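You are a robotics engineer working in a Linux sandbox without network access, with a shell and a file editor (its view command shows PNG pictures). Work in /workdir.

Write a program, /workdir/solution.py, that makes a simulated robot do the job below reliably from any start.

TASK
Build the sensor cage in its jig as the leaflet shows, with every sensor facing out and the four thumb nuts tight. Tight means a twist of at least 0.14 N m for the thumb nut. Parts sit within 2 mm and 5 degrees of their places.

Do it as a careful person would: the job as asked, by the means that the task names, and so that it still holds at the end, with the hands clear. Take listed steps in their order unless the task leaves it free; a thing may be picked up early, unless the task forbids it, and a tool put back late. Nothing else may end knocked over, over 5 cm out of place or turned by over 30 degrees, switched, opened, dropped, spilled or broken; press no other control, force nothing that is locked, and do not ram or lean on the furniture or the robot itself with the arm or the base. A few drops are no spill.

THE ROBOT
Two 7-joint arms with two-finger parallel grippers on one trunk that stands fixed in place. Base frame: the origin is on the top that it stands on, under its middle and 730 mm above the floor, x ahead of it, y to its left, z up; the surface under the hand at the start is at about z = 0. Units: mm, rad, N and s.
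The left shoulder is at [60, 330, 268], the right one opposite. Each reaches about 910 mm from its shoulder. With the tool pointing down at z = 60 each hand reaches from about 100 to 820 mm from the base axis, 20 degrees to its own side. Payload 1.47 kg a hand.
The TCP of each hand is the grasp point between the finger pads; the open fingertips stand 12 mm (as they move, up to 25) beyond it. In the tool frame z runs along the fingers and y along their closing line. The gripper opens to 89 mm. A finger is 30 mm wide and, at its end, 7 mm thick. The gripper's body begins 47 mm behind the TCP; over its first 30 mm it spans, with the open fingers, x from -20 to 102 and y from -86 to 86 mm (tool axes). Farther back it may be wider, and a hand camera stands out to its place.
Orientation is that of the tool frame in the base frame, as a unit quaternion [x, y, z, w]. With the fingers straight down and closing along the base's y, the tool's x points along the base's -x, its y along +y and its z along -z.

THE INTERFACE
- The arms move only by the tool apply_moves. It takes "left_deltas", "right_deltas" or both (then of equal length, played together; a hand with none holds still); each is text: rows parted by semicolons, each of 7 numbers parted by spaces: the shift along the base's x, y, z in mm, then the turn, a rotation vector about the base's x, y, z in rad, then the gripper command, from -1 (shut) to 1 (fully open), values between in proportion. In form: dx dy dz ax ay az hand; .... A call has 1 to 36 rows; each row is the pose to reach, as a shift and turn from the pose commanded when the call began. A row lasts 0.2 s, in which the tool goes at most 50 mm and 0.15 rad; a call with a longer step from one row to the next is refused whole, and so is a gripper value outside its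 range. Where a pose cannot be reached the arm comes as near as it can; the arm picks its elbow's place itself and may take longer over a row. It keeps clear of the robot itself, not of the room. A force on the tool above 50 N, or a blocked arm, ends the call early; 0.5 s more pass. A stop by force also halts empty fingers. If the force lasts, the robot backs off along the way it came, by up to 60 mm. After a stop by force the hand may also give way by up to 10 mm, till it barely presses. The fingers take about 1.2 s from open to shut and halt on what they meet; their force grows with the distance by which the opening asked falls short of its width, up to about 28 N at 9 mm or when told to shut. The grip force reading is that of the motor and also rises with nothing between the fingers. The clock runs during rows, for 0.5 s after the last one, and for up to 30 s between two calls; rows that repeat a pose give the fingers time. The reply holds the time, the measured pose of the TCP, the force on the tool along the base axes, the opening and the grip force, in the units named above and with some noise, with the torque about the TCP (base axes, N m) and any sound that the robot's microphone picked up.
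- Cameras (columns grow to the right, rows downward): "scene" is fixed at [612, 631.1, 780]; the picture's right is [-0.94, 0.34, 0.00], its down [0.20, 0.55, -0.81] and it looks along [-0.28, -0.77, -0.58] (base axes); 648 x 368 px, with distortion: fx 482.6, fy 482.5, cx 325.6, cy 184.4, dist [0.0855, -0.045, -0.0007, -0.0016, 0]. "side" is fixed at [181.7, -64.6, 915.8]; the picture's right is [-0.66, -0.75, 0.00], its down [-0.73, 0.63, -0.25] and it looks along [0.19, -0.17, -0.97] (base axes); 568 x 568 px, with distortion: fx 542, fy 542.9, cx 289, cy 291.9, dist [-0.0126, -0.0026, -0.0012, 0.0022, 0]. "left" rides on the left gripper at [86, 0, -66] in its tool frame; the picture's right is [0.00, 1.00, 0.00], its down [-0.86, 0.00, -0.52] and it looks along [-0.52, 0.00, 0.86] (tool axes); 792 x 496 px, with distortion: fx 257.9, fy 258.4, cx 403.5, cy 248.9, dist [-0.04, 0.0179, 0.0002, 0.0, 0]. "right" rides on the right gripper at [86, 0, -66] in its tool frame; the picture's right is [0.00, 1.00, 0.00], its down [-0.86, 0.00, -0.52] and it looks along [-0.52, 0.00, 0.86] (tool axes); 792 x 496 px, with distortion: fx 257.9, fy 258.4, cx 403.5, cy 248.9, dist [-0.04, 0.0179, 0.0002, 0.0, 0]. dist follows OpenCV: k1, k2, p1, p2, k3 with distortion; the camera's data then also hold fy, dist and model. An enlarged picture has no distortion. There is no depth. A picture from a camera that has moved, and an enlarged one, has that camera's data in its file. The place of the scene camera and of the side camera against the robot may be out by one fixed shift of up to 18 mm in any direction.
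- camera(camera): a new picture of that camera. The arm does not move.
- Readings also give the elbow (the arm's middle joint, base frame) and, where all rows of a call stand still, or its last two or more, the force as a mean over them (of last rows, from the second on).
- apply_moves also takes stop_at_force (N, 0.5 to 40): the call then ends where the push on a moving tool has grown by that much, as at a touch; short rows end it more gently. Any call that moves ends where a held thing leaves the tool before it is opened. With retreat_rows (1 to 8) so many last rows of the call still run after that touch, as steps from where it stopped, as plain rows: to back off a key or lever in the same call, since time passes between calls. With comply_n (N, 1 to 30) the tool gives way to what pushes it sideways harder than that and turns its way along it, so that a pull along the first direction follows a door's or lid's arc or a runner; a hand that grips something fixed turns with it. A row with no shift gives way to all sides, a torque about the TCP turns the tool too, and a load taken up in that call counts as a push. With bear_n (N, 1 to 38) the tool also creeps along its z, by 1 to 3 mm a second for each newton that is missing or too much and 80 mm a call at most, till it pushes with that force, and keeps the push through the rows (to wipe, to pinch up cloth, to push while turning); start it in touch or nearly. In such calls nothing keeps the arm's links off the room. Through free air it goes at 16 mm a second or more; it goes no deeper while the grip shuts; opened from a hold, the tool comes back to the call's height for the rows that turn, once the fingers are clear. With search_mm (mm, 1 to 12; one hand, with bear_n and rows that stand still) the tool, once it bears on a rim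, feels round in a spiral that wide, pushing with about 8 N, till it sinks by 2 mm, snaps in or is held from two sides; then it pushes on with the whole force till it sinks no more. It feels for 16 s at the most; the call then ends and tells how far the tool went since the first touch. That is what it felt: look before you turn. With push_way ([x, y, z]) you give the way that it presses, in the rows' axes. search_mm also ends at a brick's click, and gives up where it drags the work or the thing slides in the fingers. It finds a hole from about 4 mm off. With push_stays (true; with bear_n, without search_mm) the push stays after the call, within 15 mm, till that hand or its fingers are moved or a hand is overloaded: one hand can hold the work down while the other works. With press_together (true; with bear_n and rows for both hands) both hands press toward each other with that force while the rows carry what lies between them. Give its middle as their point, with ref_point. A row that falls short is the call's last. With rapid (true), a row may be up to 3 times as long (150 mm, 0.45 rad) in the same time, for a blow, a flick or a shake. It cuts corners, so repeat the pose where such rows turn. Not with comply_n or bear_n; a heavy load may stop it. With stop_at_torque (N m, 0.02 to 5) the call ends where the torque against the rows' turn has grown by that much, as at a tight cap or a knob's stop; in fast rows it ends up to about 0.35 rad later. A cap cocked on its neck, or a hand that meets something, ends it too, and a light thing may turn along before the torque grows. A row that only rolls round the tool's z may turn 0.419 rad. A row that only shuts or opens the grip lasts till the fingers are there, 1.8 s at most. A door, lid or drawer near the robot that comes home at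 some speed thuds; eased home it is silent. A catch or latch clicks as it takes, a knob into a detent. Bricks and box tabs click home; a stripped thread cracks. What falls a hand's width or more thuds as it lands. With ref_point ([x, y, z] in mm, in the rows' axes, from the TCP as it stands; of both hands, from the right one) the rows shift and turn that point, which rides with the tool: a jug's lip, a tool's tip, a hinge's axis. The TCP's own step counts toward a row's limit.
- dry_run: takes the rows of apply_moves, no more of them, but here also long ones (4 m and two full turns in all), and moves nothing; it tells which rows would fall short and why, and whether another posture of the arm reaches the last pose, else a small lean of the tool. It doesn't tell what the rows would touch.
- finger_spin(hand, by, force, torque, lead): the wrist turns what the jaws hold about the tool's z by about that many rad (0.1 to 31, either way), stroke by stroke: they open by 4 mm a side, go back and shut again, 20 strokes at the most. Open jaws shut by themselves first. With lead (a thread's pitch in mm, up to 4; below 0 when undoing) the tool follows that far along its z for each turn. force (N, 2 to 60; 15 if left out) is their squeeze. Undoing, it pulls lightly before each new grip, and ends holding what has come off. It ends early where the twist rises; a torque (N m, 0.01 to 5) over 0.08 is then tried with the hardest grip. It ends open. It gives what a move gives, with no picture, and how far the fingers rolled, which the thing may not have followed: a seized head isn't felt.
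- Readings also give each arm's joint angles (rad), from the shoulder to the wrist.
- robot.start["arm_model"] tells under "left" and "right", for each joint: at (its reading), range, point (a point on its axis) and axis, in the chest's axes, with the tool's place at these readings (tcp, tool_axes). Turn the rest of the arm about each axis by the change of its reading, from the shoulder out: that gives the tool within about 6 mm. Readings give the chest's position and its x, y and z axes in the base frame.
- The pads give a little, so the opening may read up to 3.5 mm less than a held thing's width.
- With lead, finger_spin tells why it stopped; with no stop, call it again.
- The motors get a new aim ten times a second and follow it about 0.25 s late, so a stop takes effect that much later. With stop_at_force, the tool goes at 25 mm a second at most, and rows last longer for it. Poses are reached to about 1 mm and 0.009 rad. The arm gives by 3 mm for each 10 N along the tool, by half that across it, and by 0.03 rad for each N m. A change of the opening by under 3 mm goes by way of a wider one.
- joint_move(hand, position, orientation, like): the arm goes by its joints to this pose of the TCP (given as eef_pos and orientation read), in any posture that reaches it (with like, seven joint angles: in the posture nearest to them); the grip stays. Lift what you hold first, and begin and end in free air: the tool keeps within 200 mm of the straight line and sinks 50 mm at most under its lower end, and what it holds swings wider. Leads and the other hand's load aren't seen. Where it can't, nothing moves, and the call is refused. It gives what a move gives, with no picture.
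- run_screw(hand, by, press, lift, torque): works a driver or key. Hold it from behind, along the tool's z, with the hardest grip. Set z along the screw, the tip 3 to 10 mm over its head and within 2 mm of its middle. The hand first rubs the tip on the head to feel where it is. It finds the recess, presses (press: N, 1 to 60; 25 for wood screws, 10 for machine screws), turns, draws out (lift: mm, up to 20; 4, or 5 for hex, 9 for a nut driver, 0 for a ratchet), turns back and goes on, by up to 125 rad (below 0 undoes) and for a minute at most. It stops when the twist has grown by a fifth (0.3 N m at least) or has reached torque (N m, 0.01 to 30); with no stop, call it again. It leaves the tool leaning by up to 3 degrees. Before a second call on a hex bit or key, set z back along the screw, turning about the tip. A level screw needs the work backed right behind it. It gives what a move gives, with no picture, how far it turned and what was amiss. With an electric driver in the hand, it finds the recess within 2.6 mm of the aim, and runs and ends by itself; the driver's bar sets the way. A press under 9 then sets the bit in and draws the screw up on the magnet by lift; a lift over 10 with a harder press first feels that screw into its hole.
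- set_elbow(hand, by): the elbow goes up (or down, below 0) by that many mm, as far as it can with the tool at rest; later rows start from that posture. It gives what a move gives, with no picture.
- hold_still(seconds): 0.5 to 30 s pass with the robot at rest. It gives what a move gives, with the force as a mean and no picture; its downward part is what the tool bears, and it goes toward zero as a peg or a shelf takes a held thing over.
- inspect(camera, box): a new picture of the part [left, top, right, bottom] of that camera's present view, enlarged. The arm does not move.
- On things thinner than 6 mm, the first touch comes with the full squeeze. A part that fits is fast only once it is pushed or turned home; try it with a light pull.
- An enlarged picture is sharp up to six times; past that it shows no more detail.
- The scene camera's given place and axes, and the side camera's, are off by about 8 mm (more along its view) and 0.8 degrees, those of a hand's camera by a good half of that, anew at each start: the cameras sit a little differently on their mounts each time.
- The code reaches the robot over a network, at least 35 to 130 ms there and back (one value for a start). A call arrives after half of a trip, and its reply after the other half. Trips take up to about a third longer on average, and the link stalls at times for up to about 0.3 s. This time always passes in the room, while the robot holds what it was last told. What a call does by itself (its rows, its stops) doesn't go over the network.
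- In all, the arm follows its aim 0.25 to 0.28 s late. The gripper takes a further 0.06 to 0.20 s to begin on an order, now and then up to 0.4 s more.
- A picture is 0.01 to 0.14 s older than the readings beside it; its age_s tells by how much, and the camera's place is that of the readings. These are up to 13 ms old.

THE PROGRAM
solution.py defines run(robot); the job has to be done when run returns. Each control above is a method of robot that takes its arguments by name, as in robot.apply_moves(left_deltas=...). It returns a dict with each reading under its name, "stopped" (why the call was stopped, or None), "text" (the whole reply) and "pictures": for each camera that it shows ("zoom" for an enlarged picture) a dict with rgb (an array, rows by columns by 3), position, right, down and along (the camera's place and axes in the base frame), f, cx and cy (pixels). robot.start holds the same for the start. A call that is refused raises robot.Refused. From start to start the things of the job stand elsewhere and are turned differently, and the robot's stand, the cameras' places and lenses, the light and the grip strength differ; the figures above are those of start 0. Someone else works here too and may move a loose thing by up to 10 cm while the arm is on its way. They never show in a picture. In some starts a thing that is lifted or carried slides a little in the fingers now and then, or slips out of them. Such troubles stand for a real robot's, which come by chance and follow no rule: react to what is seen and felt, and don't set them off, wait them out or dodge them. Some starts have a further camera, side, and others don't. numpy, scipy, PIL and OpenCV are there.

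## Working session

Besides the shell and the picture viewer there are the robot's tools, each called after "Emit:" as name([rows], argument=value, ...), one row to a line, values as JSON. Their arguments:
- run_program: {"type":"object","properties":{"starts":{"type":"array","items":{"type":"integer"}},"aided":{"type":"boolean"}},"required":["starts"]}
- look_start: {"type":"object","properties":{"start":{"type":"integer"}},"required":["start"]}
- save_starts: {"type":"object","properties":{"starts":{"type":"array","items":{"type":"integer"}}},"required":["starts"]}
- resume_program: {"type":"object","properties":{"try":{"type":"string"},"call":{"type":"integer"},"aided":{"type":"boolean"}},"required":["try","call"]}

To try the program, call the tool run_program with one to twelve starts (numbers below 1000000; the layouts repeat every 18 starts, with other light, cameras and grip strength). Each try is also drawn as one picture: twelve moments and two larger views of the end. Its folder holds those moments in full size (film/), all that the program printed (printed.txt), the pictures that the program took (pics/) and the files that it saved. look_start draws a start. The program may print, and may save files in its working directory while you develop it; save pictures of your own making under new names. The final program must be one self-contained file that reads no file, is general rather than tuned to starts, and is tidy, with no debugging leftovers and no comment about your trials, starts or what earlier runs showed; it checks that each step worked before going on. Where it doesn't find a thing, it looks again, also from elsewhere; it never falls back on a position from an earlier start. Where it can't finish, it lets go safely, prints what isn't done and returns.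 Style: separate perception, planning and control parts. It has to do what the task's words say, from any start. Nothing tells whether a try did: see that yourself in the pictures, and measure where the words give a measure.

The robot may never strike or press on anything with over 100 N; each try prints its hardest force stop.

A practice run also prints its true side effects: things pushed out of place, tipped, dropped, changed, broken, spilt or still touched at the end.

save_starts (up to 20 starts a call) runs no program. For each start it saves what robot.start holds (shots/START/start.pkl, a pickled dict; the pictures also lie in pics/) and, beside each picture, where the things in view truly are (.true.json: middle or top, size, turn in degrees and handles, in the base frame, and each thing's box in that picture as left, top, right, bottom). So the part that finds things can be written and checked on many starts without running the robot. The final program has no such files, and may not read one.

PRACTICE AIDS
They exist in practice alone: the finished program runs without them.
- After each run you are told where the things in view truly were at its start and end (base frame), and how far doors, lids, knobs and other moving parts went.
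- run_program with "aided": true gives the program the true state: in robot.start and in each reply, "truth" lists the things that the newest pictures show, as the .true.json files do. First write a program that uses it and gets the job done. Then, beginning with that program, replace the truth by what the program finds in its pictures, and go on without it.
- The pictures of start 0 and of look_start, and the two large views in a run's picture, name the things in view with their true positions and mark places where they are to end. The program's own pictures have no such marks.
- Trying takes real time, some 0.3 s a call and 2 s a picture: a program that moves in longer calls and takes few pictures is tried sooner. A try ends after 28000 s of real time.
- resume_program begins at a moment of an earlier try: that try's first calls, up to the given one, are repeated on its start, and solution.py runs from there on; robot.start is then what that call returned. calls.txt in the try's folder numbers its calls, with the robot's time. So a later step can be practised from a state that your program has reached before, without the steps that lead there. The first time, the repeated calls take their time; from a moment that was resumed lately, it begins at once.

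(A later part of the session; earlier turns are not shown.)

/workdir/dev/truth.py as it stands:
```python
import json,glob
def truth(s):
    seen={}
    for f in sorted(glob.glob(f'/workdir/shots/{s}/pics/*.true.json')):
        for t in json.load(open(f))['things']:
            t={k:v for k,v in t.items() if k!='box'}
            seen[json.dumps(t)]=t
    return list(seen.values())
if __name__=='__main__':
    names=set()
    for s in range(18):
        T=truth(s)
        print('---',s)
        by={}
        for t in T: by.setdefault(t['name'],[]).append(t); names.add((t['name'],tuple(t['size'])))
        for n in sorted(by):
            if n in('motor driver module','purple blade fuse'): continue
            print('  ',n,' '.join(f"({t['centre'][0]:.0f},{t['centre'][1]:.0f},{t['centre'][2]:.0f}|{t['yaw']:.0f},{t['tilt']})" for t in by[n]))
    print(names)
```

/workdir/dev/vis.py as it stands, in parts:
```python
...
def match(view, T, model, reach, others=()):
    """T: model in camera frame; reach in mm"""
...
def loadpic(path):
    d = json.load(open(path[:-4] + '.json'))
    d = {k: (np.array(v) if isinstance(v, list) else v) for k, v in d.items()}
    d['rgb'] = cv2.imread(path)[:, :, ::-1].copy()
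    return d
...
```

View /workdir/dev/v.png

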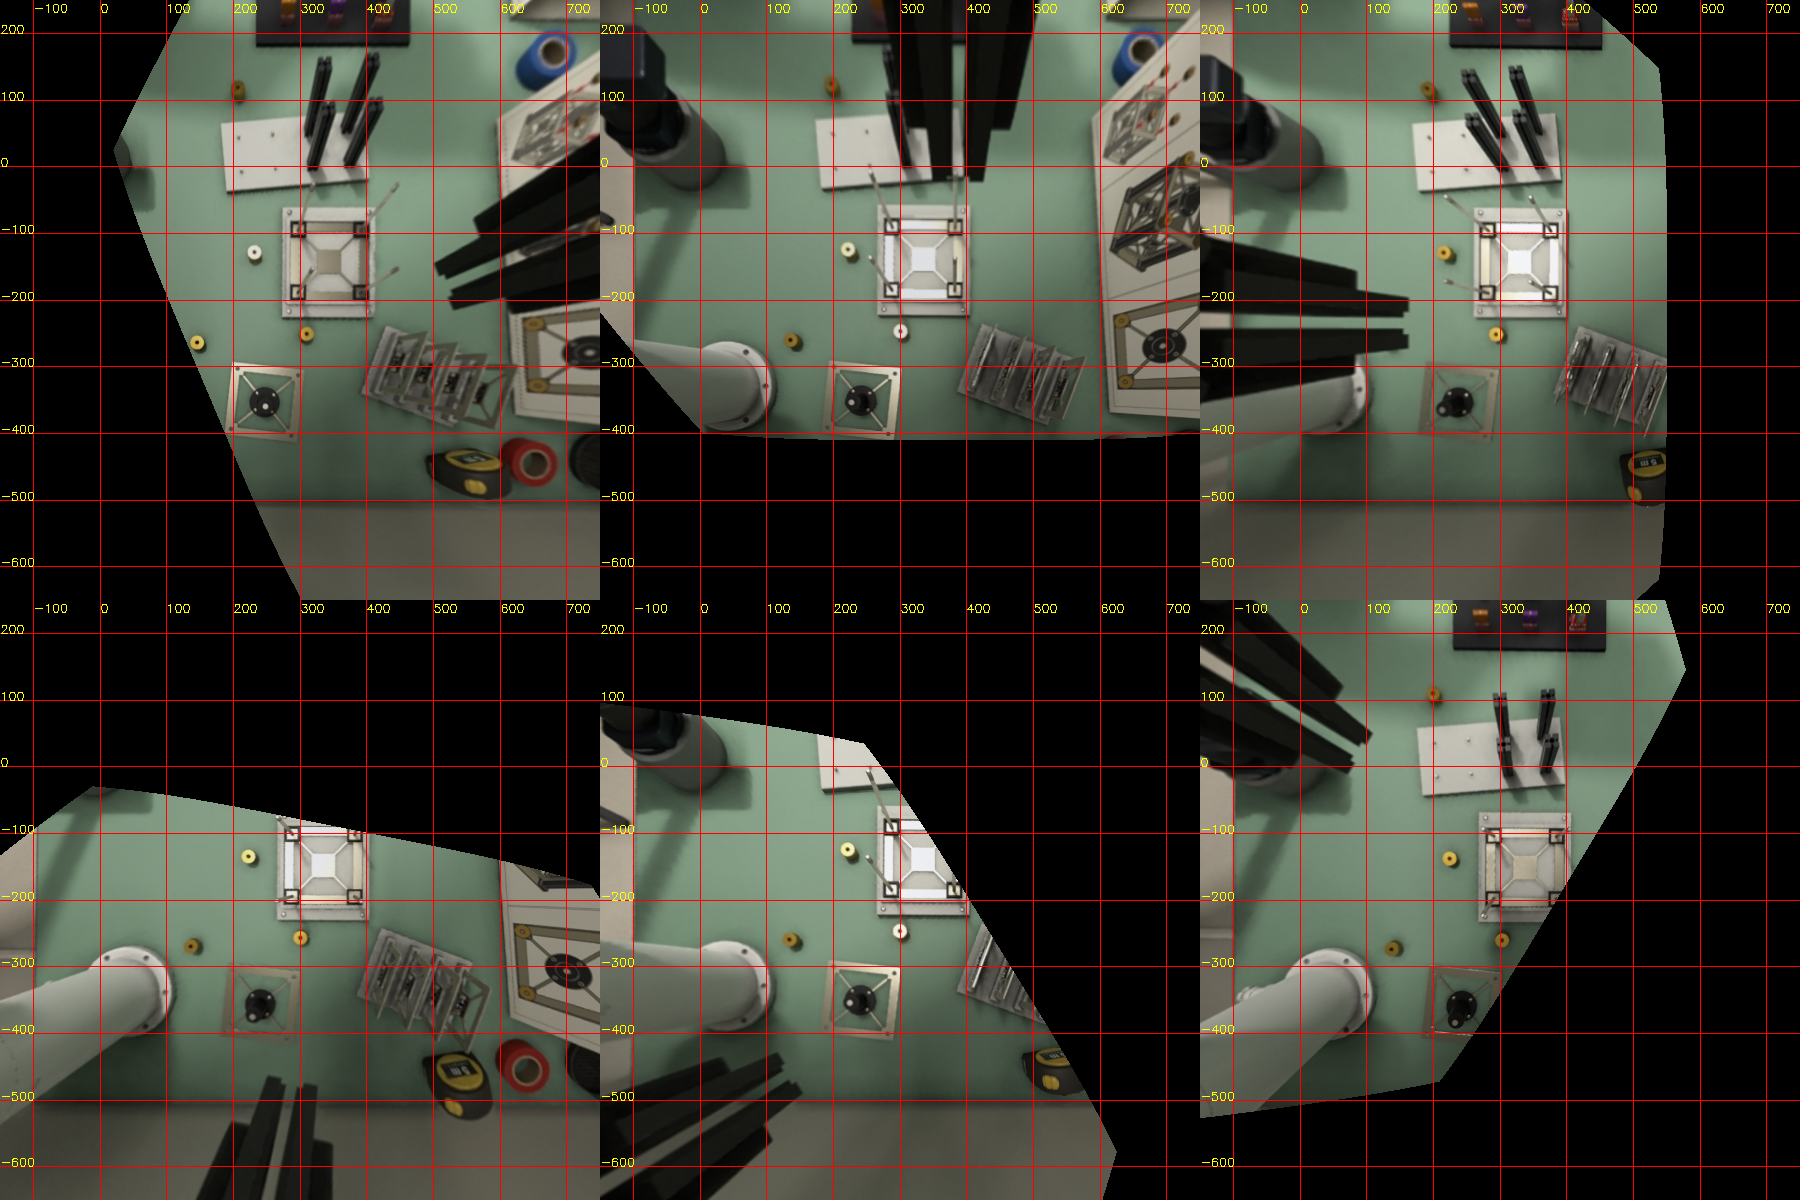

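```bash
mkdir -p /workdir/dev/src; cd /workdir/dev/src; cat > a_geometry.py <<'EOF'
"""Builds the sensor cage in its jig: posts, sensor panels, slip ring panel, thumb nuts.

Lengths are in mm, angles in rad, forces in N; poses are 4 x 4 matrices in the base frame.
"""
import itertools
import math

import cv2
import numpy as np
from scipy import ndimage
from scipy.optimize import least_squares
from scipy.spatial.transform import Rotation

QUARTER = math.pi / 2


class Trouble(Exception):
    """A step did not work out."""


# ======================================================================================
# Geometry
# ======================================================================================

def pose(position=(0, 0, 0), rotvec=(0, 0, 0)):
    T = np.eye(4)
    T[:3, :3] = cv2.Rodrigues(np.array(rotvec, float))[0]
    T[:3, 3] = position
    return T


def upright(x, y, z=0.0, yaw=0.0):
    return pose((x, y, z), (0, 0, yaw))


def inverse(T):
    Q = np.eye(4)
    Q[:3, :3] = T[:3, :3].T
    Q[:3, 3] = -T[:3, :3].T @ T[:3, 3]
    return Q


def apply(T, points):
    return np.asarray(points, float) @ T[:3, :3].T + T[:3, 3]


def raised(T, height):
    return pose((0, 0, height)) @ T


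def rotvec_of(R):
    return Rotation.from_matrix(R[:3, :3]).as_rotvec()


def yaw_of(T):
    return math.atan2(T[1, 0], T[0, 0])


def tilt_of(T):
    return math.acos(min(1.0, abs(T[2, 2])))


def wrap(angle, period=2 * math.pi):
    return (angle + period / 2) % period - period / 2


def unit(v):
    return v / (np.linalg.norm(v, axis=-1, keepdims=True) + 1e-12)


def gap(A, B):
    """Distance between two poses as seen from above."""
    return float(np.linalg.norm(A[:2, 3] - B[:2, 3]))


# How a solid looks. OPEN is the background, HIDES a thing that only covers others.
OPEN, DARK, LIGHT, HIDES = range(4)


class Solid:
    """A convex body spanned by two rings of corners."""

    def __init__(self, lower, upper, tone=LIGHT):
        lower, upper = np.asarray(lower, float), np.asarray(upper, float)
        self.lower, self.upper, self.tone = lower, upper, tone
        lower_next, upper_next = np.roll(lower, -1, 0), np.roll(upper, -1, 0)
        pairs = ((lower, lower_next), (upper, upper_next), (lower, upper))
        self.edges = np.concatenate([np.stack(pair, 1) for pair in pairs])
        self.centre = (lower.mean(0) + upper.mean(0)) / 2
        self.radius = np.linalg.norm(np.vstack([lower, upper]) - self.centre, axis=1).max()
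        normals = unit(np.vstack([np.cross(upper_next - lower, lower_next - upper),
                                  np.cross(lower, lower_next).sum(0),
                                  np.cross(upper, upper_next).sum(0)]))
        on_faces = np.vstack([lower, lower[:1], upper[:1]])
        self.normals = normals * np.sign(((on_faces - self.centre) * normals).sum(1))[:, None]
        self.offsets = (self.normals * on_faces).sum(1)

    def moved(self, T, tone=None):
        return Solid(apply(T, self.lower), apply(T, self.upper), tone or self.tone)

    def distance(self, points):
        return (points @ self.normals.T - self.offsets).max(-1)

    def hit(self, eye, rays):
        """How far each ray from the eye goes before it meets this body."""
        depth = np.full(len(rays), np.inf)
        towards = self.centre - eye
        near = np.flatnonzero(towards @ towards - (rays @ towards) ** 2 <= self.radius ** 2)
        slope = rays[near] @ self.normals.T
        slope[np.abs(slope) < 1e-9] = 1e-9
        t = (self.offsets - self.normals @ eye) / slope
        enter = np.where(slope < 0, t, -np.inf).max(1)
        leave = np.where(slope > 0, t, np.inf).min(1)
        depth[near] = np.where((enter < leave) & (enter > 0), enter, np.inf)
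        return depth


def prism(corners, z0, z1, tone=LIGHT):
    return Solid([(x, y, z0) for x, y in corners], [(x, y, z1) for x, y in corners], tone)


def box(x0, x1, y0, y1, z0, z1, tone=LIGHT):
    return prism([(x0, y0), (x1, y0), (x1, y1), (x0, y1)], z0, z1, tone)


def circle(radius, x=0.0, y=0.0, sides=24):
    angles = np.arange(sides) * 2 * math.pi / sides
    return np.c_[x + radius * np.cos(angles), y + radius * np.sin(angles)]


def cone(x, y, z0, z1, r0, r1, tone=LIGHT, sides=24):
    return Solid(np.c_[circle(r0, x, y, sides), np.full(sides, z0)],
                 np.c_[circle(r1, x, y, sides), np.full(sides, z1)], tone)


def band(inner, outer, z0, z1, tone=LIGHT):
    """The ring between two polygons with equally many corners, in convex pieces."""
    return [prism([inner[k - 1], outer[k - 1], outer[k], inner[k]], z0, z1, tone)
            for k in range(len(inner))]


def placed(solids, T, tone=None):
    return [solid.moved(T, tone) for solid in solids]


def fourfold(solids):
    return [solid for k in range(4) for solid in placed(solids, upright(0, 0, 0, k * QUARTER))]


class Shape:
    """Solids, with points spread along their edges."""

    def __init__(self, solids, spacing):
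        self.solids = solids
        edges = np.concatenate([solid.edges for solid in solids if solid.tone != HIDES])
        spans = edges[:, 1] - edges[:, 0]
        counts = np.maximum(1, np.round(np.linalg.norm(spans, axis=1) / spacing)).astype(int)
        edge = np.repeat(np.arange(len(edges)), counts)
        share = np.concatenate([(np.arange(n) + 0.5) / n for n in counts])
        self.points = edges[edge, 0] + spans[edge] * share[:, None]
        self.tangents = unit(spans[edge])

    def outline(self, eye, others=()):
        """The edge points where the eye sees the tone change.

        Gives their numbers, the way across each edge, and the sign with which the
        brightness changes that way (0 where that is not known).
        """
        solids = [*self.solids, *others]
        tones = np.array([solid.tone for solid in solids] + [OPEN])

        def look(points):
            rays = unit(points - eye)
            depths = np.array([solid.hit(eye, rays) for solid in solids] + [np.full(len(rays), 1e6)])
            return tones[depths.argmin(0)], depths.min(0)

        across = unit(np.cross(self.tangents, self.points - eye))
        before, depth_before = look(self.points - 0.01 * across)
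        after, depth_after = look(self.points + 0.01 * across)
        in_front = np.minimum(depth_before, depth_after) > np.linalg.norm(self.points - eye, axis=1) - 0.3
        seen = np.flatnonzero(in_front & (before != after) & (before != HIDES) & (after != HIDES))
        points, step = self.points[seen], 0.5 * across[seen]
        seen = seen[(look(points - step)[0] == before[seen]) & (look(points + step)[0] == after[seen])]
        return seen, across[seen], (before[seen] == DARK) * 1 - (after[seen] == DARK) * 1


EOF
cat > b_parts.py <<'EOF'
# ======================================================================================
# The parts and the hand. A part's origin is in the middle of its underside.
# ======================================================================================

BOLT_AT = 44.0          # from the middle of the jig, along both of its axes
SOCKET_FLOOR = 10.5     # heights above the bench
SOCKET_TOP = 15.5
BOLT_TOP = 95.7
BOARD_TOP = 8.0
RACK_FLOOR = 6.0
RACK_TOP = 20.0
RACK_PITCH = 36.0
POST_WIDTH, POST_HEIGHT = 15.0, 76.0
PANEL_WIDTH, PANEL_HEIGHT, PANEL_THICKNESS = 78.6, 70.0, 2.0
LID_WIDTH, LID_THICKNESS = 106.0, 2.0      # the lid is the slip ring panel
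HUB_WIDTH, HUB_TOP, LID_HEIGHT = 22.0, 30.0, 34.5
NUT_WIDTH, NUT_HEIGHT = 19.3, 12.0
THREAD_PITCH = 0.8


def jig_solids():
    z = SOCKET_FLOOR
    section = [(7.9, z), (10.85, z), (10.85, z + 4.15), (9.9, z + 4.9), (7.9, z + 4.0)]
    wall = Solid([(u, -u, h) for u, h in section], [(u, u, h) for u, h in section], DARK)
    bolt = [cone(0, 0, z, BOLT_TOP - 1, 2.45, 2.45, sides=16),
            cone(0, 0, BOLT_TOP - 1, BOLT_TOP, 2.45, 1.45, sides=16)]
    return fourfold(placed(fourfold([wall]) + bolt, upright(BOLT_AT, BOLT_AT)))


def post_solids():
    def square(lo, hi, z):
        return [(lo, lo, z), (hi, lo, z), (hi, hi, z), (lo, hi, z)]

    half, top = POST_WIDTH / 2, POST_HEIGHT
    leg = [Solid(square(1.35, half - 0.5, 0), square(1.35, half, 0.5), DARK),
           Solid(square(1.35, half, 0.5), square(1.35, half, top - 0.5), DARK),
           Solid(square(1.35, half, top - 0.5), square(1.35, half - 0.5, top), DARK)]
    return fourfold(leg) + [box(-4.05, 4.05, -4.05, 4.05, 0, top, DARK)]


def panel_solids():
    """The plate spans x and z; the sensor is on its +y side."""
    w, h, t = PANEL_WIDTH / 2, PANEL_HEIGHT / 2, PANEL_THICKNESS / 2
    flat = []
    for u, v in itertools.product((-1, 1), repeat=2):
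        for corners in ([(0, h - 7.5), (w, h - 7.5), (w, h - 2.3), (w - 2.3, h), (0, h)],
                        [(w - 8, 0), (w, 0), (w, h - 7), (w - 8, h - 7)],
                        [(14.7, 8.5), (w - 6, h - 8.6), (w - 9.6, h - 5), (11.5, 12)],
                        [(0, 0), (14.7, 0), (14.7, 8.5), (11.5, 12), (0, 12)]):
            flat.append(prism(np.array(corners) * (u, v), -t, t))
    flat.append(box(-12.6, 12.6, -8.8, 8.8, -t - 2.5, -t, DARK))
    return placed(flat, pose((0, 0, h), (QUARTER, 0, 0)))


def lid_solids():
    w, t = LID_WIDTH / 2, LID_THICKNESS
    hole = circle(3.1, BOLT_AT, BOLT_AT, 16)
    ways = hole - BOLT_AT
    pad = BOLT_AT + (w - BOLT_AT) * ways / np.abs(ways).max(1, keepdims=True)
    spoke = prism([(11, 13), (13, 11), (36, 34), (34, 36)], 0, t)
    quarter = [box(41, w, -35.1, 35.1, 0, t), spoke, *band(hole, pad, 0, t)]
    return fourfold(quarter) + [cone(0, 0, t, 4.5, 22, 22, DARK, 36),
                                cone(0, 0, 4.5, HUB_TOP, HUB_WIDTH / 2, HUB_WIDTH / 2, DARK),
                                cone(0, 0, HUB_TOP, LID_HEIGHT, 3.9, 3.9, LIGHT, 16)]


def nut_solids():
    return [cone(0, 0, 0, NUT_HEIGHT, NUT_WIDTH / 2, NUT_WIDTH / 2)]


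JIG = Shape(jig_solids(), 2.0)
POST = Shape(post_solids(), 1.2)
PANEL = Shape(panel_solids(), 2.0)
LID = Shape(lid_solids(), 2.5)
NUT = Shape(nut_solids(), 1.2)

FINGER_REACH = 25.0     # from the TCP to the fingertips at narrow openings
CAMERA_ON_TOOL = np.array([[0, -0.8562, -0.5166, 86.3],
                           [1, 0, 0, 0],
                           [0, -0.5166, 0.8562, -66.6],
                           [0, 0, 0, 1]])


def finger_solids(opening, tone=HIDES):
    """Pads, finger backs and knuckles in the tool frame."""
    half = opening / 2
    tip = math.sqrt(55 ** 2 - (half - 9) ** 2) - 30
    finger = [box(-15.5, 15.5, half, half + 7.5, tip - 48, tip, tone),
              box(-9, 9, half, half + 12, tip - 50, tip - 8, tone),
              Solid([(x, y, tip - 40) for x, y in ((-16, half), (16, half), (16, half + 19), (-16, half + 19))],
                    [(x, y, -75) for x, y in ((-16, 0), (16, 0), (16, half + 58), (-16, half + 58))], tone)]
    return finger + placed(finger, upright(0, 0, 0, math.pi))


def palm_solids():
    """Gripper body, hand camera and wrist in the tool frame."""
    return [box(-22, 22, -52, 52, -80, -47), box(-55, 40, -55, 55, -160, -77),
            box(60, 102, -22, 22, -110, -47), cone(0, 0, -290, -160, 55, 55, sides=8)]


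EOF
cat > c_perception.py <<'EOF'
# ======================================================================================
# Perception: pictures, and fitting shapes to the edges in them
# ======================================================================================

class View:
    """A picture from the hand camera. `mount` corrects the camera pose that came with it."""

    def __init__(self, picture, opening, mount):
        self.rgb = np.ascontiguousarray(picture['rgb'])
        self.size = np.array(self.rgb.shape[1::-1])
        self.focal = np.array([picture['f'], picture.get('fy', picture['f'])])
        self.centre = np.array([picture['cx'], picture['cy']])
        self.distortion = picture.get('dist')
        u, _, vt = np.linalg.svd(np.column_stack([picture[k] for k in ('right', 'down', 'along')]))
        self.given = pose(picture['position'])
        self.given[:3, :3] = u @ vt
        self.tool = self.given @ inverse(CAMERA_ON_TOOL)
        self.opening, self.mount = opening, mount
        self.tones = cv2.GaussianBlur(np.sqrt(self.rgb.astype(np.float32) + 8), (0, 0), 0.7)

    @property
    def camera(self):
        return self.given @ self.mount

    def pixels(self, points):
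        """Where points given in the camera's frame appear."""
        xy = points[..., :2] / np.maximum(points[..., 2:], 1e-3)
        if self.distortion is not None:
            k1, k2, p1, p2, k3 = self.distortion
            x, y = xy[..., 0], xy[..., 1]
            r2 = np.minimum(x * x + y * y, 5.0)
            gain = 1 + r2 * (k1 + r2 * (k2 + r2 * k3))
            xy = np.stack([x * gain + 2 * p1 * x * y + p2 * (r2 + 2 * x * x),
                           y * gain + p1 * (r2 + 2 * y * y) + 2 * p2 * x * y], -1)
        return xy * self.focal + self.centre

    def project(self, points):
        return self.pixels(apply(inverse(self.camera), points))

    def open_to_view(self):
        """Mask of the pixels that the hand itself does not cover."""
        mask = np.ones(self.rgb.shape[:2], np.uint8)
        for solid in finger_solids(self.opening) + palm_solids()[:1]:
            corners = self.project(apply(self.tool, solid.edges[:, 0]))
            cv2.fillConvexPoly(mask, cv2.convexHull(np.clip(corners, -9e3, 9e3).astype(np.int32)), 0)
        return cv2.erode(mask, np.ones((15, 15), np.uint8))


def sample(image, pixels, border=cv2.BORDER_REPLICATE):
    pixels = pixels.astype(np.float32)
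    return cv2.remap(image, pixels[..., 0], pixels[..., 1], cv2.INTER_LINEAR, borderMode=border)


class EdgeMatch:
    """For each outline point of a shape, the best edge in a view within `reach` mm."""

    def __init__(self, view, shape, in_camera, reach, others):
        seen, across, sign = shape.outline(inverse(in_camera)[:3, 3], others)
        points = apply(in_camera, shape.points[seen])
        pixels = view.pixels(points)
        inside = (points[:, 2] > 10) & (pixels > 4).all(1) & (pixels < view.size - 5).all(1)
        seen, across, sign, pixels = seen[inside], across[inside], sign[inside], pixels[inside]
        self.view, self.points = view, shape.points[seen]

        def shift(way):
            return (view.pixels(apply(in_camera, self.points + 0.1 * way)) - pixels) * 10

        along = unit(shift(shape.tangents[seen]))
        normals = np.c_[-along[:, 1], along[:, 0]]
        per_mm = (shift(across) * normals).sum(1)
        self.normals, self.per_mm = normals * np.sign(per_mm)[:, None], np.abs(per_mm) + 1e-6
        self.found, self.weights = pixels, np.zeros(len(seen))
        if len(seen):
            self._scan(along, sign, np.maximum(reach * self.per_mm, 2.0)[:, None])

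    def _scan(self, along, sign, span):
        count = int(min(span.max(), 90)) + 2
        steps = np.arange(-count, count + 1)
        lines = self.found[:, None] + steps[:, None] * self.normals[:, None]
        profile = sum(sample(self.view.tones, lines + k * along[:, None]) for k in (-2, 0, 2)) / 3
        slope = (profile[:, 2:] - profile[:, :-2]) / 2
        slope = np.where(sign[:, None] != 0, sign[:, None] * slope.mean(2), np.sqrt((slope ** 2).mean(2)))
        steps, middle = steps[2:-2], slope[:, 1:-1]
        peaks = (middle >= slope[:, :-2]) & (middle > slope[:, 2:]) & (np.abs(steps) <= span)
        merit = np.where(peaks, middle, 0) * np.exp(-0.7 * (steps / span) ** 2)
        row, best = np.arange(len(merit)), merit.argmax(1)
        a, b, c = (slope[row, best + k] for k in range(3))
        offsets = steps[best] + np.clip(0.5 * (a - c) / np.minimum(a - 2 * b + c, -1e-6), -0.5, 0.5)
        self.found = self.found + offsets[:, None] * self.normals
        self.weights = np.where(merit[row, best] > 0, np.clip((b - 0.06) / 0.25, 0, 1), 0)

    def misfit(self, in_camera):
        """Distances in mm between the outline and the edges found."""
        pixels = self.view.pixels(apply(in_camera, self.points))
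        return ((pixels - self.found) * self.normals).sum(1) / self.per_mm


def adjust(views, shape, in_camera, spread, reaches, others=lambda values, view: ()):
    """Finds the values for which in_camera(values, view) lays the shape on its edges.

    The values start at zero, and `spread` tells how far each is expected to be off.
    Gives them, and the share of the outline that lies on an edge in the end.
    """
    spread = np.asarray(spread, float)
    values, free = np.zeros(len(spread)), np.flatnonzero(spread)
    support = 0.0
    for reach in reaches:
        matches = [EdgeMatch(view, shape, in_camera(values, view), reach, others(values, view)) for view in views]

        def misfit(trial):
            return np.concatenate([match.misfit(in_camera(trial, match.view)) for match in matches])

        strength = np.concatenate([match.weights for match in matches])
        if len(strength) < 12:
            return values, 0.0
        errors = misfit(values)
        jacobian = np.column_stack([misfit(values + 1e-3 * np.diag(spread)[k]) - errors for k in free]) * 1e3
        scale, step = max(reach / 3, 0.1), np.zeros(len(free))
        for _ in range(8):
            weights = strength / (1 + ((errors + jacobian @ step) / scale) ** 2) ** 2 / (0.3 + 2 * scale) ** 2
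            step = -np.linalg.solve(jacobian.T @ (jacobian * weights[:, None]) + np.eye(len(free)),
                                    jacobian.T @ (weights * errors) + values[free] / spread[free])
        values[free] += step * spread[free]
        tolerance = np.maximum(0.3, 0.8 / np.concatenate([match.per_mm for match in matches]))
        support = float(np.mean((strength > 0.1) & (np.abs(errors + jacobian @ step) < tolerance)))
    return values, support


def fit(views, shape, guess, spread, reaches, scenery=()):
    """The pose of a part near `guess`, and the share of its outline that bears it out.

    `spread` is for shifts along and turns about the part's own axes.
    """
    def moved(values):
        return guess @ pose(values[:3], values[3:])

    def others(values, view):
        back = inverse(moved(values))
        return placed(finger_solids(view.opening), back @ view.tool) + placed(scenery, back)

    values, support = adjust(views, shape, lambda values, view: inverse(view.camera) @ moved(values),
                             spread, reaches, others)
    return moved(values), support


def calibrate(views, jig, mount, reaches):
    """Refines the pose of the jig and the camera's mount together."""
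    def split(values):
        return jig @ upright(values[0], values[1], 0, values[2]), mount @ pose(values[3:6], values[6:])

    def in_camera(values, view):
        new_jig, new_mount = split(values)
        return inverse(view.given @ new_mount) @ new_jig

    def fingers(values, view):
        return placed(finger_solids(view.opening), inverse(jig) @ view.tool)

    values, support = adjust(views, JIG, in_camera, [4, 4, 0.03] + [4] * 3 + [0.01] * 3, reaches, fingers)
    return *split(values), support


EOF
cat > d_search.py <<'EOF'
# ======================================================================================
# Perception: searching the bench
# ======================================================================================

class TopView:
    """Views redrawn on level planes over a piece of the bench; rows run along y."""

    def __init__(self, views, low, high, cell):
        self.views, self.low, self.cell = views, np.array(low, float), cell
        self.x, self.y = np.meshgrid(np.arange(low[0], high[0], cell), np.arange(low[1], high[1], cell))
        self.masks = [view.open_to_view().astype(np.float32) for view in views]

    def layers(self, height, feature):
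        """Per view: feature(picture redrawn at that height), and how much it counts there."""
        points = np.dstack([self.x, self.y, np.full(self.x.shape, height)])
        for view, mask in zip(self.views, self.masks):
            local = apply(inverse(view.camera), points)
            pixels = view.pixels(local)
            steepness = (view.camera[2, 3] - height) / np.linalg.norm(local, axis=2)
            weight = sample(mask, pixels, cv2.BORDER_CONSTANT) * (local[..., 2] > 20) * steepness ** 2
            weight = cv2.erode(weight.astype(np.float32), np.ones((5, 5), np.uint8))
            yield feature(sample(view.rgb, pixels).astype(np.float32)), weight

    def mean(self, height, feature):
        total, count = 0.0, 0.05
        for values, weight in self.layers(height, feature):
            total, count = total + values * weight, count + weight
        return total / count

    def stencil(self, polygons, yaw, radius):
        """A kernel that averages over polygons (even-odd rule) turned by yaw."""
        half, fine = math.ceil(radius / self.cell), 4
        image = np.zeros(((2 * half + 1) * fine,) * 2, np.uint8)
        turn = upright(0, 0, 0, yaw)[:2, :2]
        cv2.fillPoly(image, [np.round(((np.asarray(p) @ turn.T / self.cell + half + 0.5) * fine - 0.5) * 16)
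                             .astype(np.int32) for p in polygons], 1, shift=4)
        kernel = cv2.resize(image.astype(np.float32), (2 * half + 1,) * 2, interpolation=cv2.INTER_AREA)
        return kernel / kernel.sum()

    def average(self, image, polygons, yaw=0.0):
        radius = max(np.linalg.norm(polygon, axis=1).max() for polygon in polygons)
        return cv2.filter2D(image, -1, self.stencil(polygons, yaw, radius))

    def shifted(self, image, offset):
        """The image as found `offset` mm away from each cell."""
        move = np.c_[np.eye(2), -np.asarray(offset[:2]) / self.cell]
        return cv2.warpAffine(image, move, image.shape[::-1])

    def along_edges(self, field, segments, yaw):
        """How well a field of edge directions follows line segments turned by yaw, -1 to 1."""
        segments = np.asarray(segments, float) @ upright(0, 0, 0, yaw)[:2, :2].T / self.cell
        half = math.ceil(np.abs(segments).max()) + 3
        kernel, total = np.zeros((2 * half + 1,) * 2, np.complex64), 0
        for start, end in segments:
            way = complex(*(end - start))
            count = math.ceil(abs(way) * 3)
            cells = np.round(np.linspace(start, end, count) + half).astype(int)
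            np.add.at(kernel, (cells[:, 1], cells[:, 0]), -(way / abs(way)) ** 2)
            total += count
        parts = [cv2.filter2D(np.ascontiguousarray(part(field)), -1, np.ascontiguousarray(part(kernel)))
                 for part in (np.real, np.imag)]
        return sum(parts) / total

    def peaks(self, score_at, yaws, count, apart):
        """The best (score, x, y, yaw) of score_at(yaw), at least `apart` mm from each other."""
        best, best_yaw = np.full(self.x.shape, -np.inf), np.zeros(self.x.shape)
        for yaw in yaws:
            score = score_at(yaw)
            best_yaw[score > best] = yaw
            best = np.maximum(best, score)
        found = []
        for _ in range(count):
            at = np.unravel_index(best.argmax(), best.shape)
            found.append((float(best[at]), self.x[at], self.y[at], best_yaw[at]))
            best[np.hypot(self.x - self.x[at], self.y - self.y[at]) < apart] = -np.inf
        return found


def rectangle(half_x, half_y):
    return np.array([(-half_x, -half_y), (half_x, -half_y), (half_x, half_y), (-half_x, half_y)])


def sides_of(polygon):
    return [(polygon[k - 1], polygon[k]) for k in range(len(polygon))]


def brightness(rgb):
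    return np.log(rgb.mean(2) + 10)


def yellowness(rgb):
    r, g, b = rgb.transpose(2, 0, 1)
    return np.clip((np.minimum(r, 1.3 * g) - b - 2 * np.maximum(0, g - r)) / (np.maximum(r, g) + 15), 0, 0.5) * 2


def edge_field(rgb):
    """Edge directions as complex numbers of doubled angle, their strength levelled off."""
    image = cv2.GaussianBlur(np.log(rgb + 15), (0, 0), 0.6)
    slope = cv2.Sobel(image, -1, 1, 0, scale=1 / 8) + 1j * cv2.Sobel(image, -1, 0, 1, scale=1 / 8)
    field = (slope ** 2).mean(2)
    return (field / (np.abs(field) + 0.03 ** 2)).astype(np.complex64)


def turns(period, step):
    return np.arange(0, period - 1e-6, math.radians(step))


def search_jig(top):
    """Four dark square frames on a light ground."""
    image = top.mean(SOCKET_FLOOR + 2.5, lambda rgb: brightness(rgb) - cv2.blur(brightness(rgb), (31, 31)))

    def score_at(yaw):
        frame = top.average(image, [rectangle(11, 11), rectangle(7.5, 7.5)], yaw)
        inside = top.average(image, [rectangle(6, 6)], yaw)
        around = top.average(image, [rectangle(17, 17), rectangle(13, 13)], yaw)
        socket = np.minimum(inside + 0.1, around) - frame
        corners = apply(upright(0, 0, 0, yaw), np.c_[rectangle(BOLT_AT, BOLT_AT), np.zeros(4)])
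        return np.min([top.shifted(socket, corner) for corner in corners], 0)

    return top.peaks(score_at, turns(QUARTER, 3), 2, 30)


def search_posts(top, count):
    """Slim things that are darker than their surroundings at every height."""
    scores = []
    for height in np.linspace(BOARD_TOP + 6, BOARD_TOP + POST_HEIGHT - 4, 4):
        def darkness(rgb):
            image = brightness(rgb)
            window = np.ones((int(50 / top.cell) | 1,) * 2, np.uint8)
            return np.clip(cv2.morphologyEx(image, cv2.MORPH_CLOSE, window) - image, 0, 1.2)
        scores.append(top.average(top.mean(height, darkness), [circle(7)]))
    score = (np.min(scores, 0) + np.mean(scores, 0)) / 2
    return top.peaks(lambda yaw: score, [0], count, 25)


def search_lid(top, count):
    """A square frame around a dark disc."""
    field = top.mean(LID_THICKNESS, edge_field)
    image = top.mean(4, lambda rgb: brightness(rgb) - cv2.blur(brightness(rgb), (61, 61)))
    disc = top.average(image, [circle(36), circle(27)]) - top.average(image, [circle(20), circle(8)])
    lines = sides_of(rectangle(LID_WIDTH / 2, LID_WIDTH / 2)) + sides_of(rectangle(41, 41)) + sides_of(circle(22))
    return top.peaks(lambda yaw: top.along_edges(field, lines, yaw) * np.clip(disc * 2, 0, 1),
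                     turns(QUARTER, 2), count, 40)


def search_rack(top, count):
    """A plate with four rails that run along its x axis."""
    low, high = top.mean(RACK_FLOOR - 2, edge_field), top.mean(RACK_FLOOR + PANEL_HEIGHT, edge_field)
    places = (np.arange(4) - 1.5) * RACK_PITCH
    plate = sides_of(rectangle(52, 70))
    tops = [((-38, y), (38, y)) for y in places]
    return top.peaks(lambda yaw: (top.along_edges(low, plate, yaw) + top.along_edges(high, tops, yaw)) / 2,
                     turns(math.pi, 2), count, 40)


def search_nuts(top, count):
    """Round yellow things, on the bench or on a board."""
    scores = []
    for foot in (0, BOARD_TOP):
        yellow = top.mean(foot + NUT_HEIGHT * 0.7, yellowness)
        blob = top.average(yellow, [circle(9), circle(3)]) - top.average(yellow, [circle(20), circle(14)])
        rim = top.along_edges(top.mean(foot + NUT_HEIGHT, edge_field), sides_of(circle(NUT_WIDTH / 2)), 0)
        scores.append(np.sqrt(np.clip(blob, 0, 1)) * rim)
    score = np.max(scores, 0)
    return top.peaks(lambda yaw: score, [0], count, 15)


EOF
cat > /workdir/dev/lib.py <<'EOF'
import glob, json, sys, time, pickle
_src=''.join(open(f).read() for f in sorted(glob.glob('/workdir/dev/src/[a-z]_*.py')))
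exec(compile(_src,'src','exec'))
sys.path.insert(0,'/workdir/dev')
from truth import truth
from vis import loadpic, sheet
np.set_printoptions(precision=2,suppress=True,linewidth=170)
JIGS={s:(336,-150) for s in range(18)}
JIGS.update({0:(336,-250),8:(336,-350),10:(336,-350),11:(286,-300),12:(286,-300),13:(236,-350),17:(336,-250)})
def overlay(view,shape,T,reach=1,scenery=(),scale=1,gain=1):
    im=cv2.resize(np.clip(view.rgb[:,:,::-1]*float(gain),0,255).astype(np.uint8),None,fx=scale,fy=scale,interpolation=cv2.INTER_CUBIC)
    C=inverse(view.camera)@T
    m=EdgeMatch(view,shape,C,reach,placed(finger_solids(view.opening),inverse(T)@view.tool)+placed(scenery,inverse(T)))
    uv=view.pixels(apply(C,m.points)); e=np.abs(m.misfit(C))
    for a,w,k in zip(uv,m.weights,e):
        cv2.circle(im,tuple(np.round((a+.5)*scale-.5).astype(int)),1,(0,255,0) if w>.1 and k<.3 else (0,0,255),-1)
    return im
EOF
cat > /workdir/dev/t3.py <<'EOF'
from lib import *
for s in (0,1,2,3,22,23,24,26,27,10,29):
    fs=sorted(glob.glob(f'/workdir/runs/008_start{s}/pics/*right.png'))[1:]
    out=[]
    t0=time.time()
    for f in fs:
        v=View(loadpic(f),4.5,np.eye(4))
        r=search_jig(TopView([v],(-50,-700),(700,200),2.0))
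        J=JIGS[s%18]
        out.append(f'[{r[0][0]:.2f} {r[1][0]:.2f} {r[0][1]-J[0]:.0f} {r[0][2]-J[1]:.0f} {math.degrees(r[0][3]):.0f}]')
    print(s,*out,round(time.time()-t0,1))
EOF
cd /workdir/dev; python3 t3.py
```

```text
0 [0.51 0.09 -2 2 0] [0.51 0.09 0 0 0] [0.59 0.09 2 0 0] [0.45 0.09 0 2 0] [0.59 0.08 2 0 0] [0.09 0.09 -30 374 24] 7.4
1 [0.08 0.08 84 34 42] [0.17 0.10 -2 -8 0] [0.19 0.10 6 -6 0] [0.37 0.07 4 -2 0] [0.08 0.08 30 -150 78] [0.26 0.06 -2 -4 0] 7.1
2 [0.56 0.07 -6 -4 0] [0.57 0.08 0 -6 0] [0.53 0.12 6 -2 0] [0.53 0.11 0 2 0] [0.08 0.06 4 -202 75] [0.28 0.08 0 -2 0] 6.8
3 [0.60 0.20 -4 6 0] [0.85 0.10 -6 0 0] [0.67 0.12 -2 -4 0] [0.43 0.06 4 0 0] [0.07 0.07 -96 56 12] [0.50 0.11 -2 -4 0] 7.2
22 [0.29 0.08 4 2 0] [0.34 0.10 0 6 0] [0.35 0.13 -2 4 0] [0.36 0.08 -2 2 0] [0.08 0.06 -82 64 18] [0.29 0.14 0 0 0] 7.1
23 [0.51 0.10 0 0 0] [0.45 0.10 0 0 0] [0.43 0.10 -2 -2 0] [0.43 0.08 0 -6 0] [0.10 0.09 -14 -140 0] [0.41 0.09 -6 2 0] 7.1
24 [0.33 0.08 -4 0 0] [0.31 0.10 0 -4 0] [0.33 0.13 4 -4 0] [0.37 0.08 2 0 0] [0.10 0.05 32 -134 3] [0.30 0.08 -2 -2 0] 7.0
26 [0.62 0.09 -2 4 0] [0.54 0.11 -4 -2 0] [0.58 0.11 0 -6 0] [0.48 0.09 6 0 0] [0.66 0.11 4 -4 0] [0.09 0.07 -6 438 0] 7.0
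27 [0.43 0.10 0 -4 0] [0.53 0.09 4 -2 0] [0.62 0.11 0 4 0] [0.51 0.08 -4 0 0] [0.06 0.05 -18 -30 33] [0.47 0.07 0 4 0] 6.7
10 [0.29 0.08 -6 -4 0] [0.35 0.06 2 -6 0] [0.26 0.11 8 4 0] [0.16 0.09 -2 8 0] [0.28 0.09 4 6 0] [0.09 0.07 2 442 0] 7.0
29 [0.69 0.10 -2 -2 0] [0.62 0.07 2 -4 0] [0.64 0.09 2 2 0] [0.61 0.09 -2 2 0] [0.71 0.08 2 2 0] [0.11 0.10 6 444 0] 7.2
```

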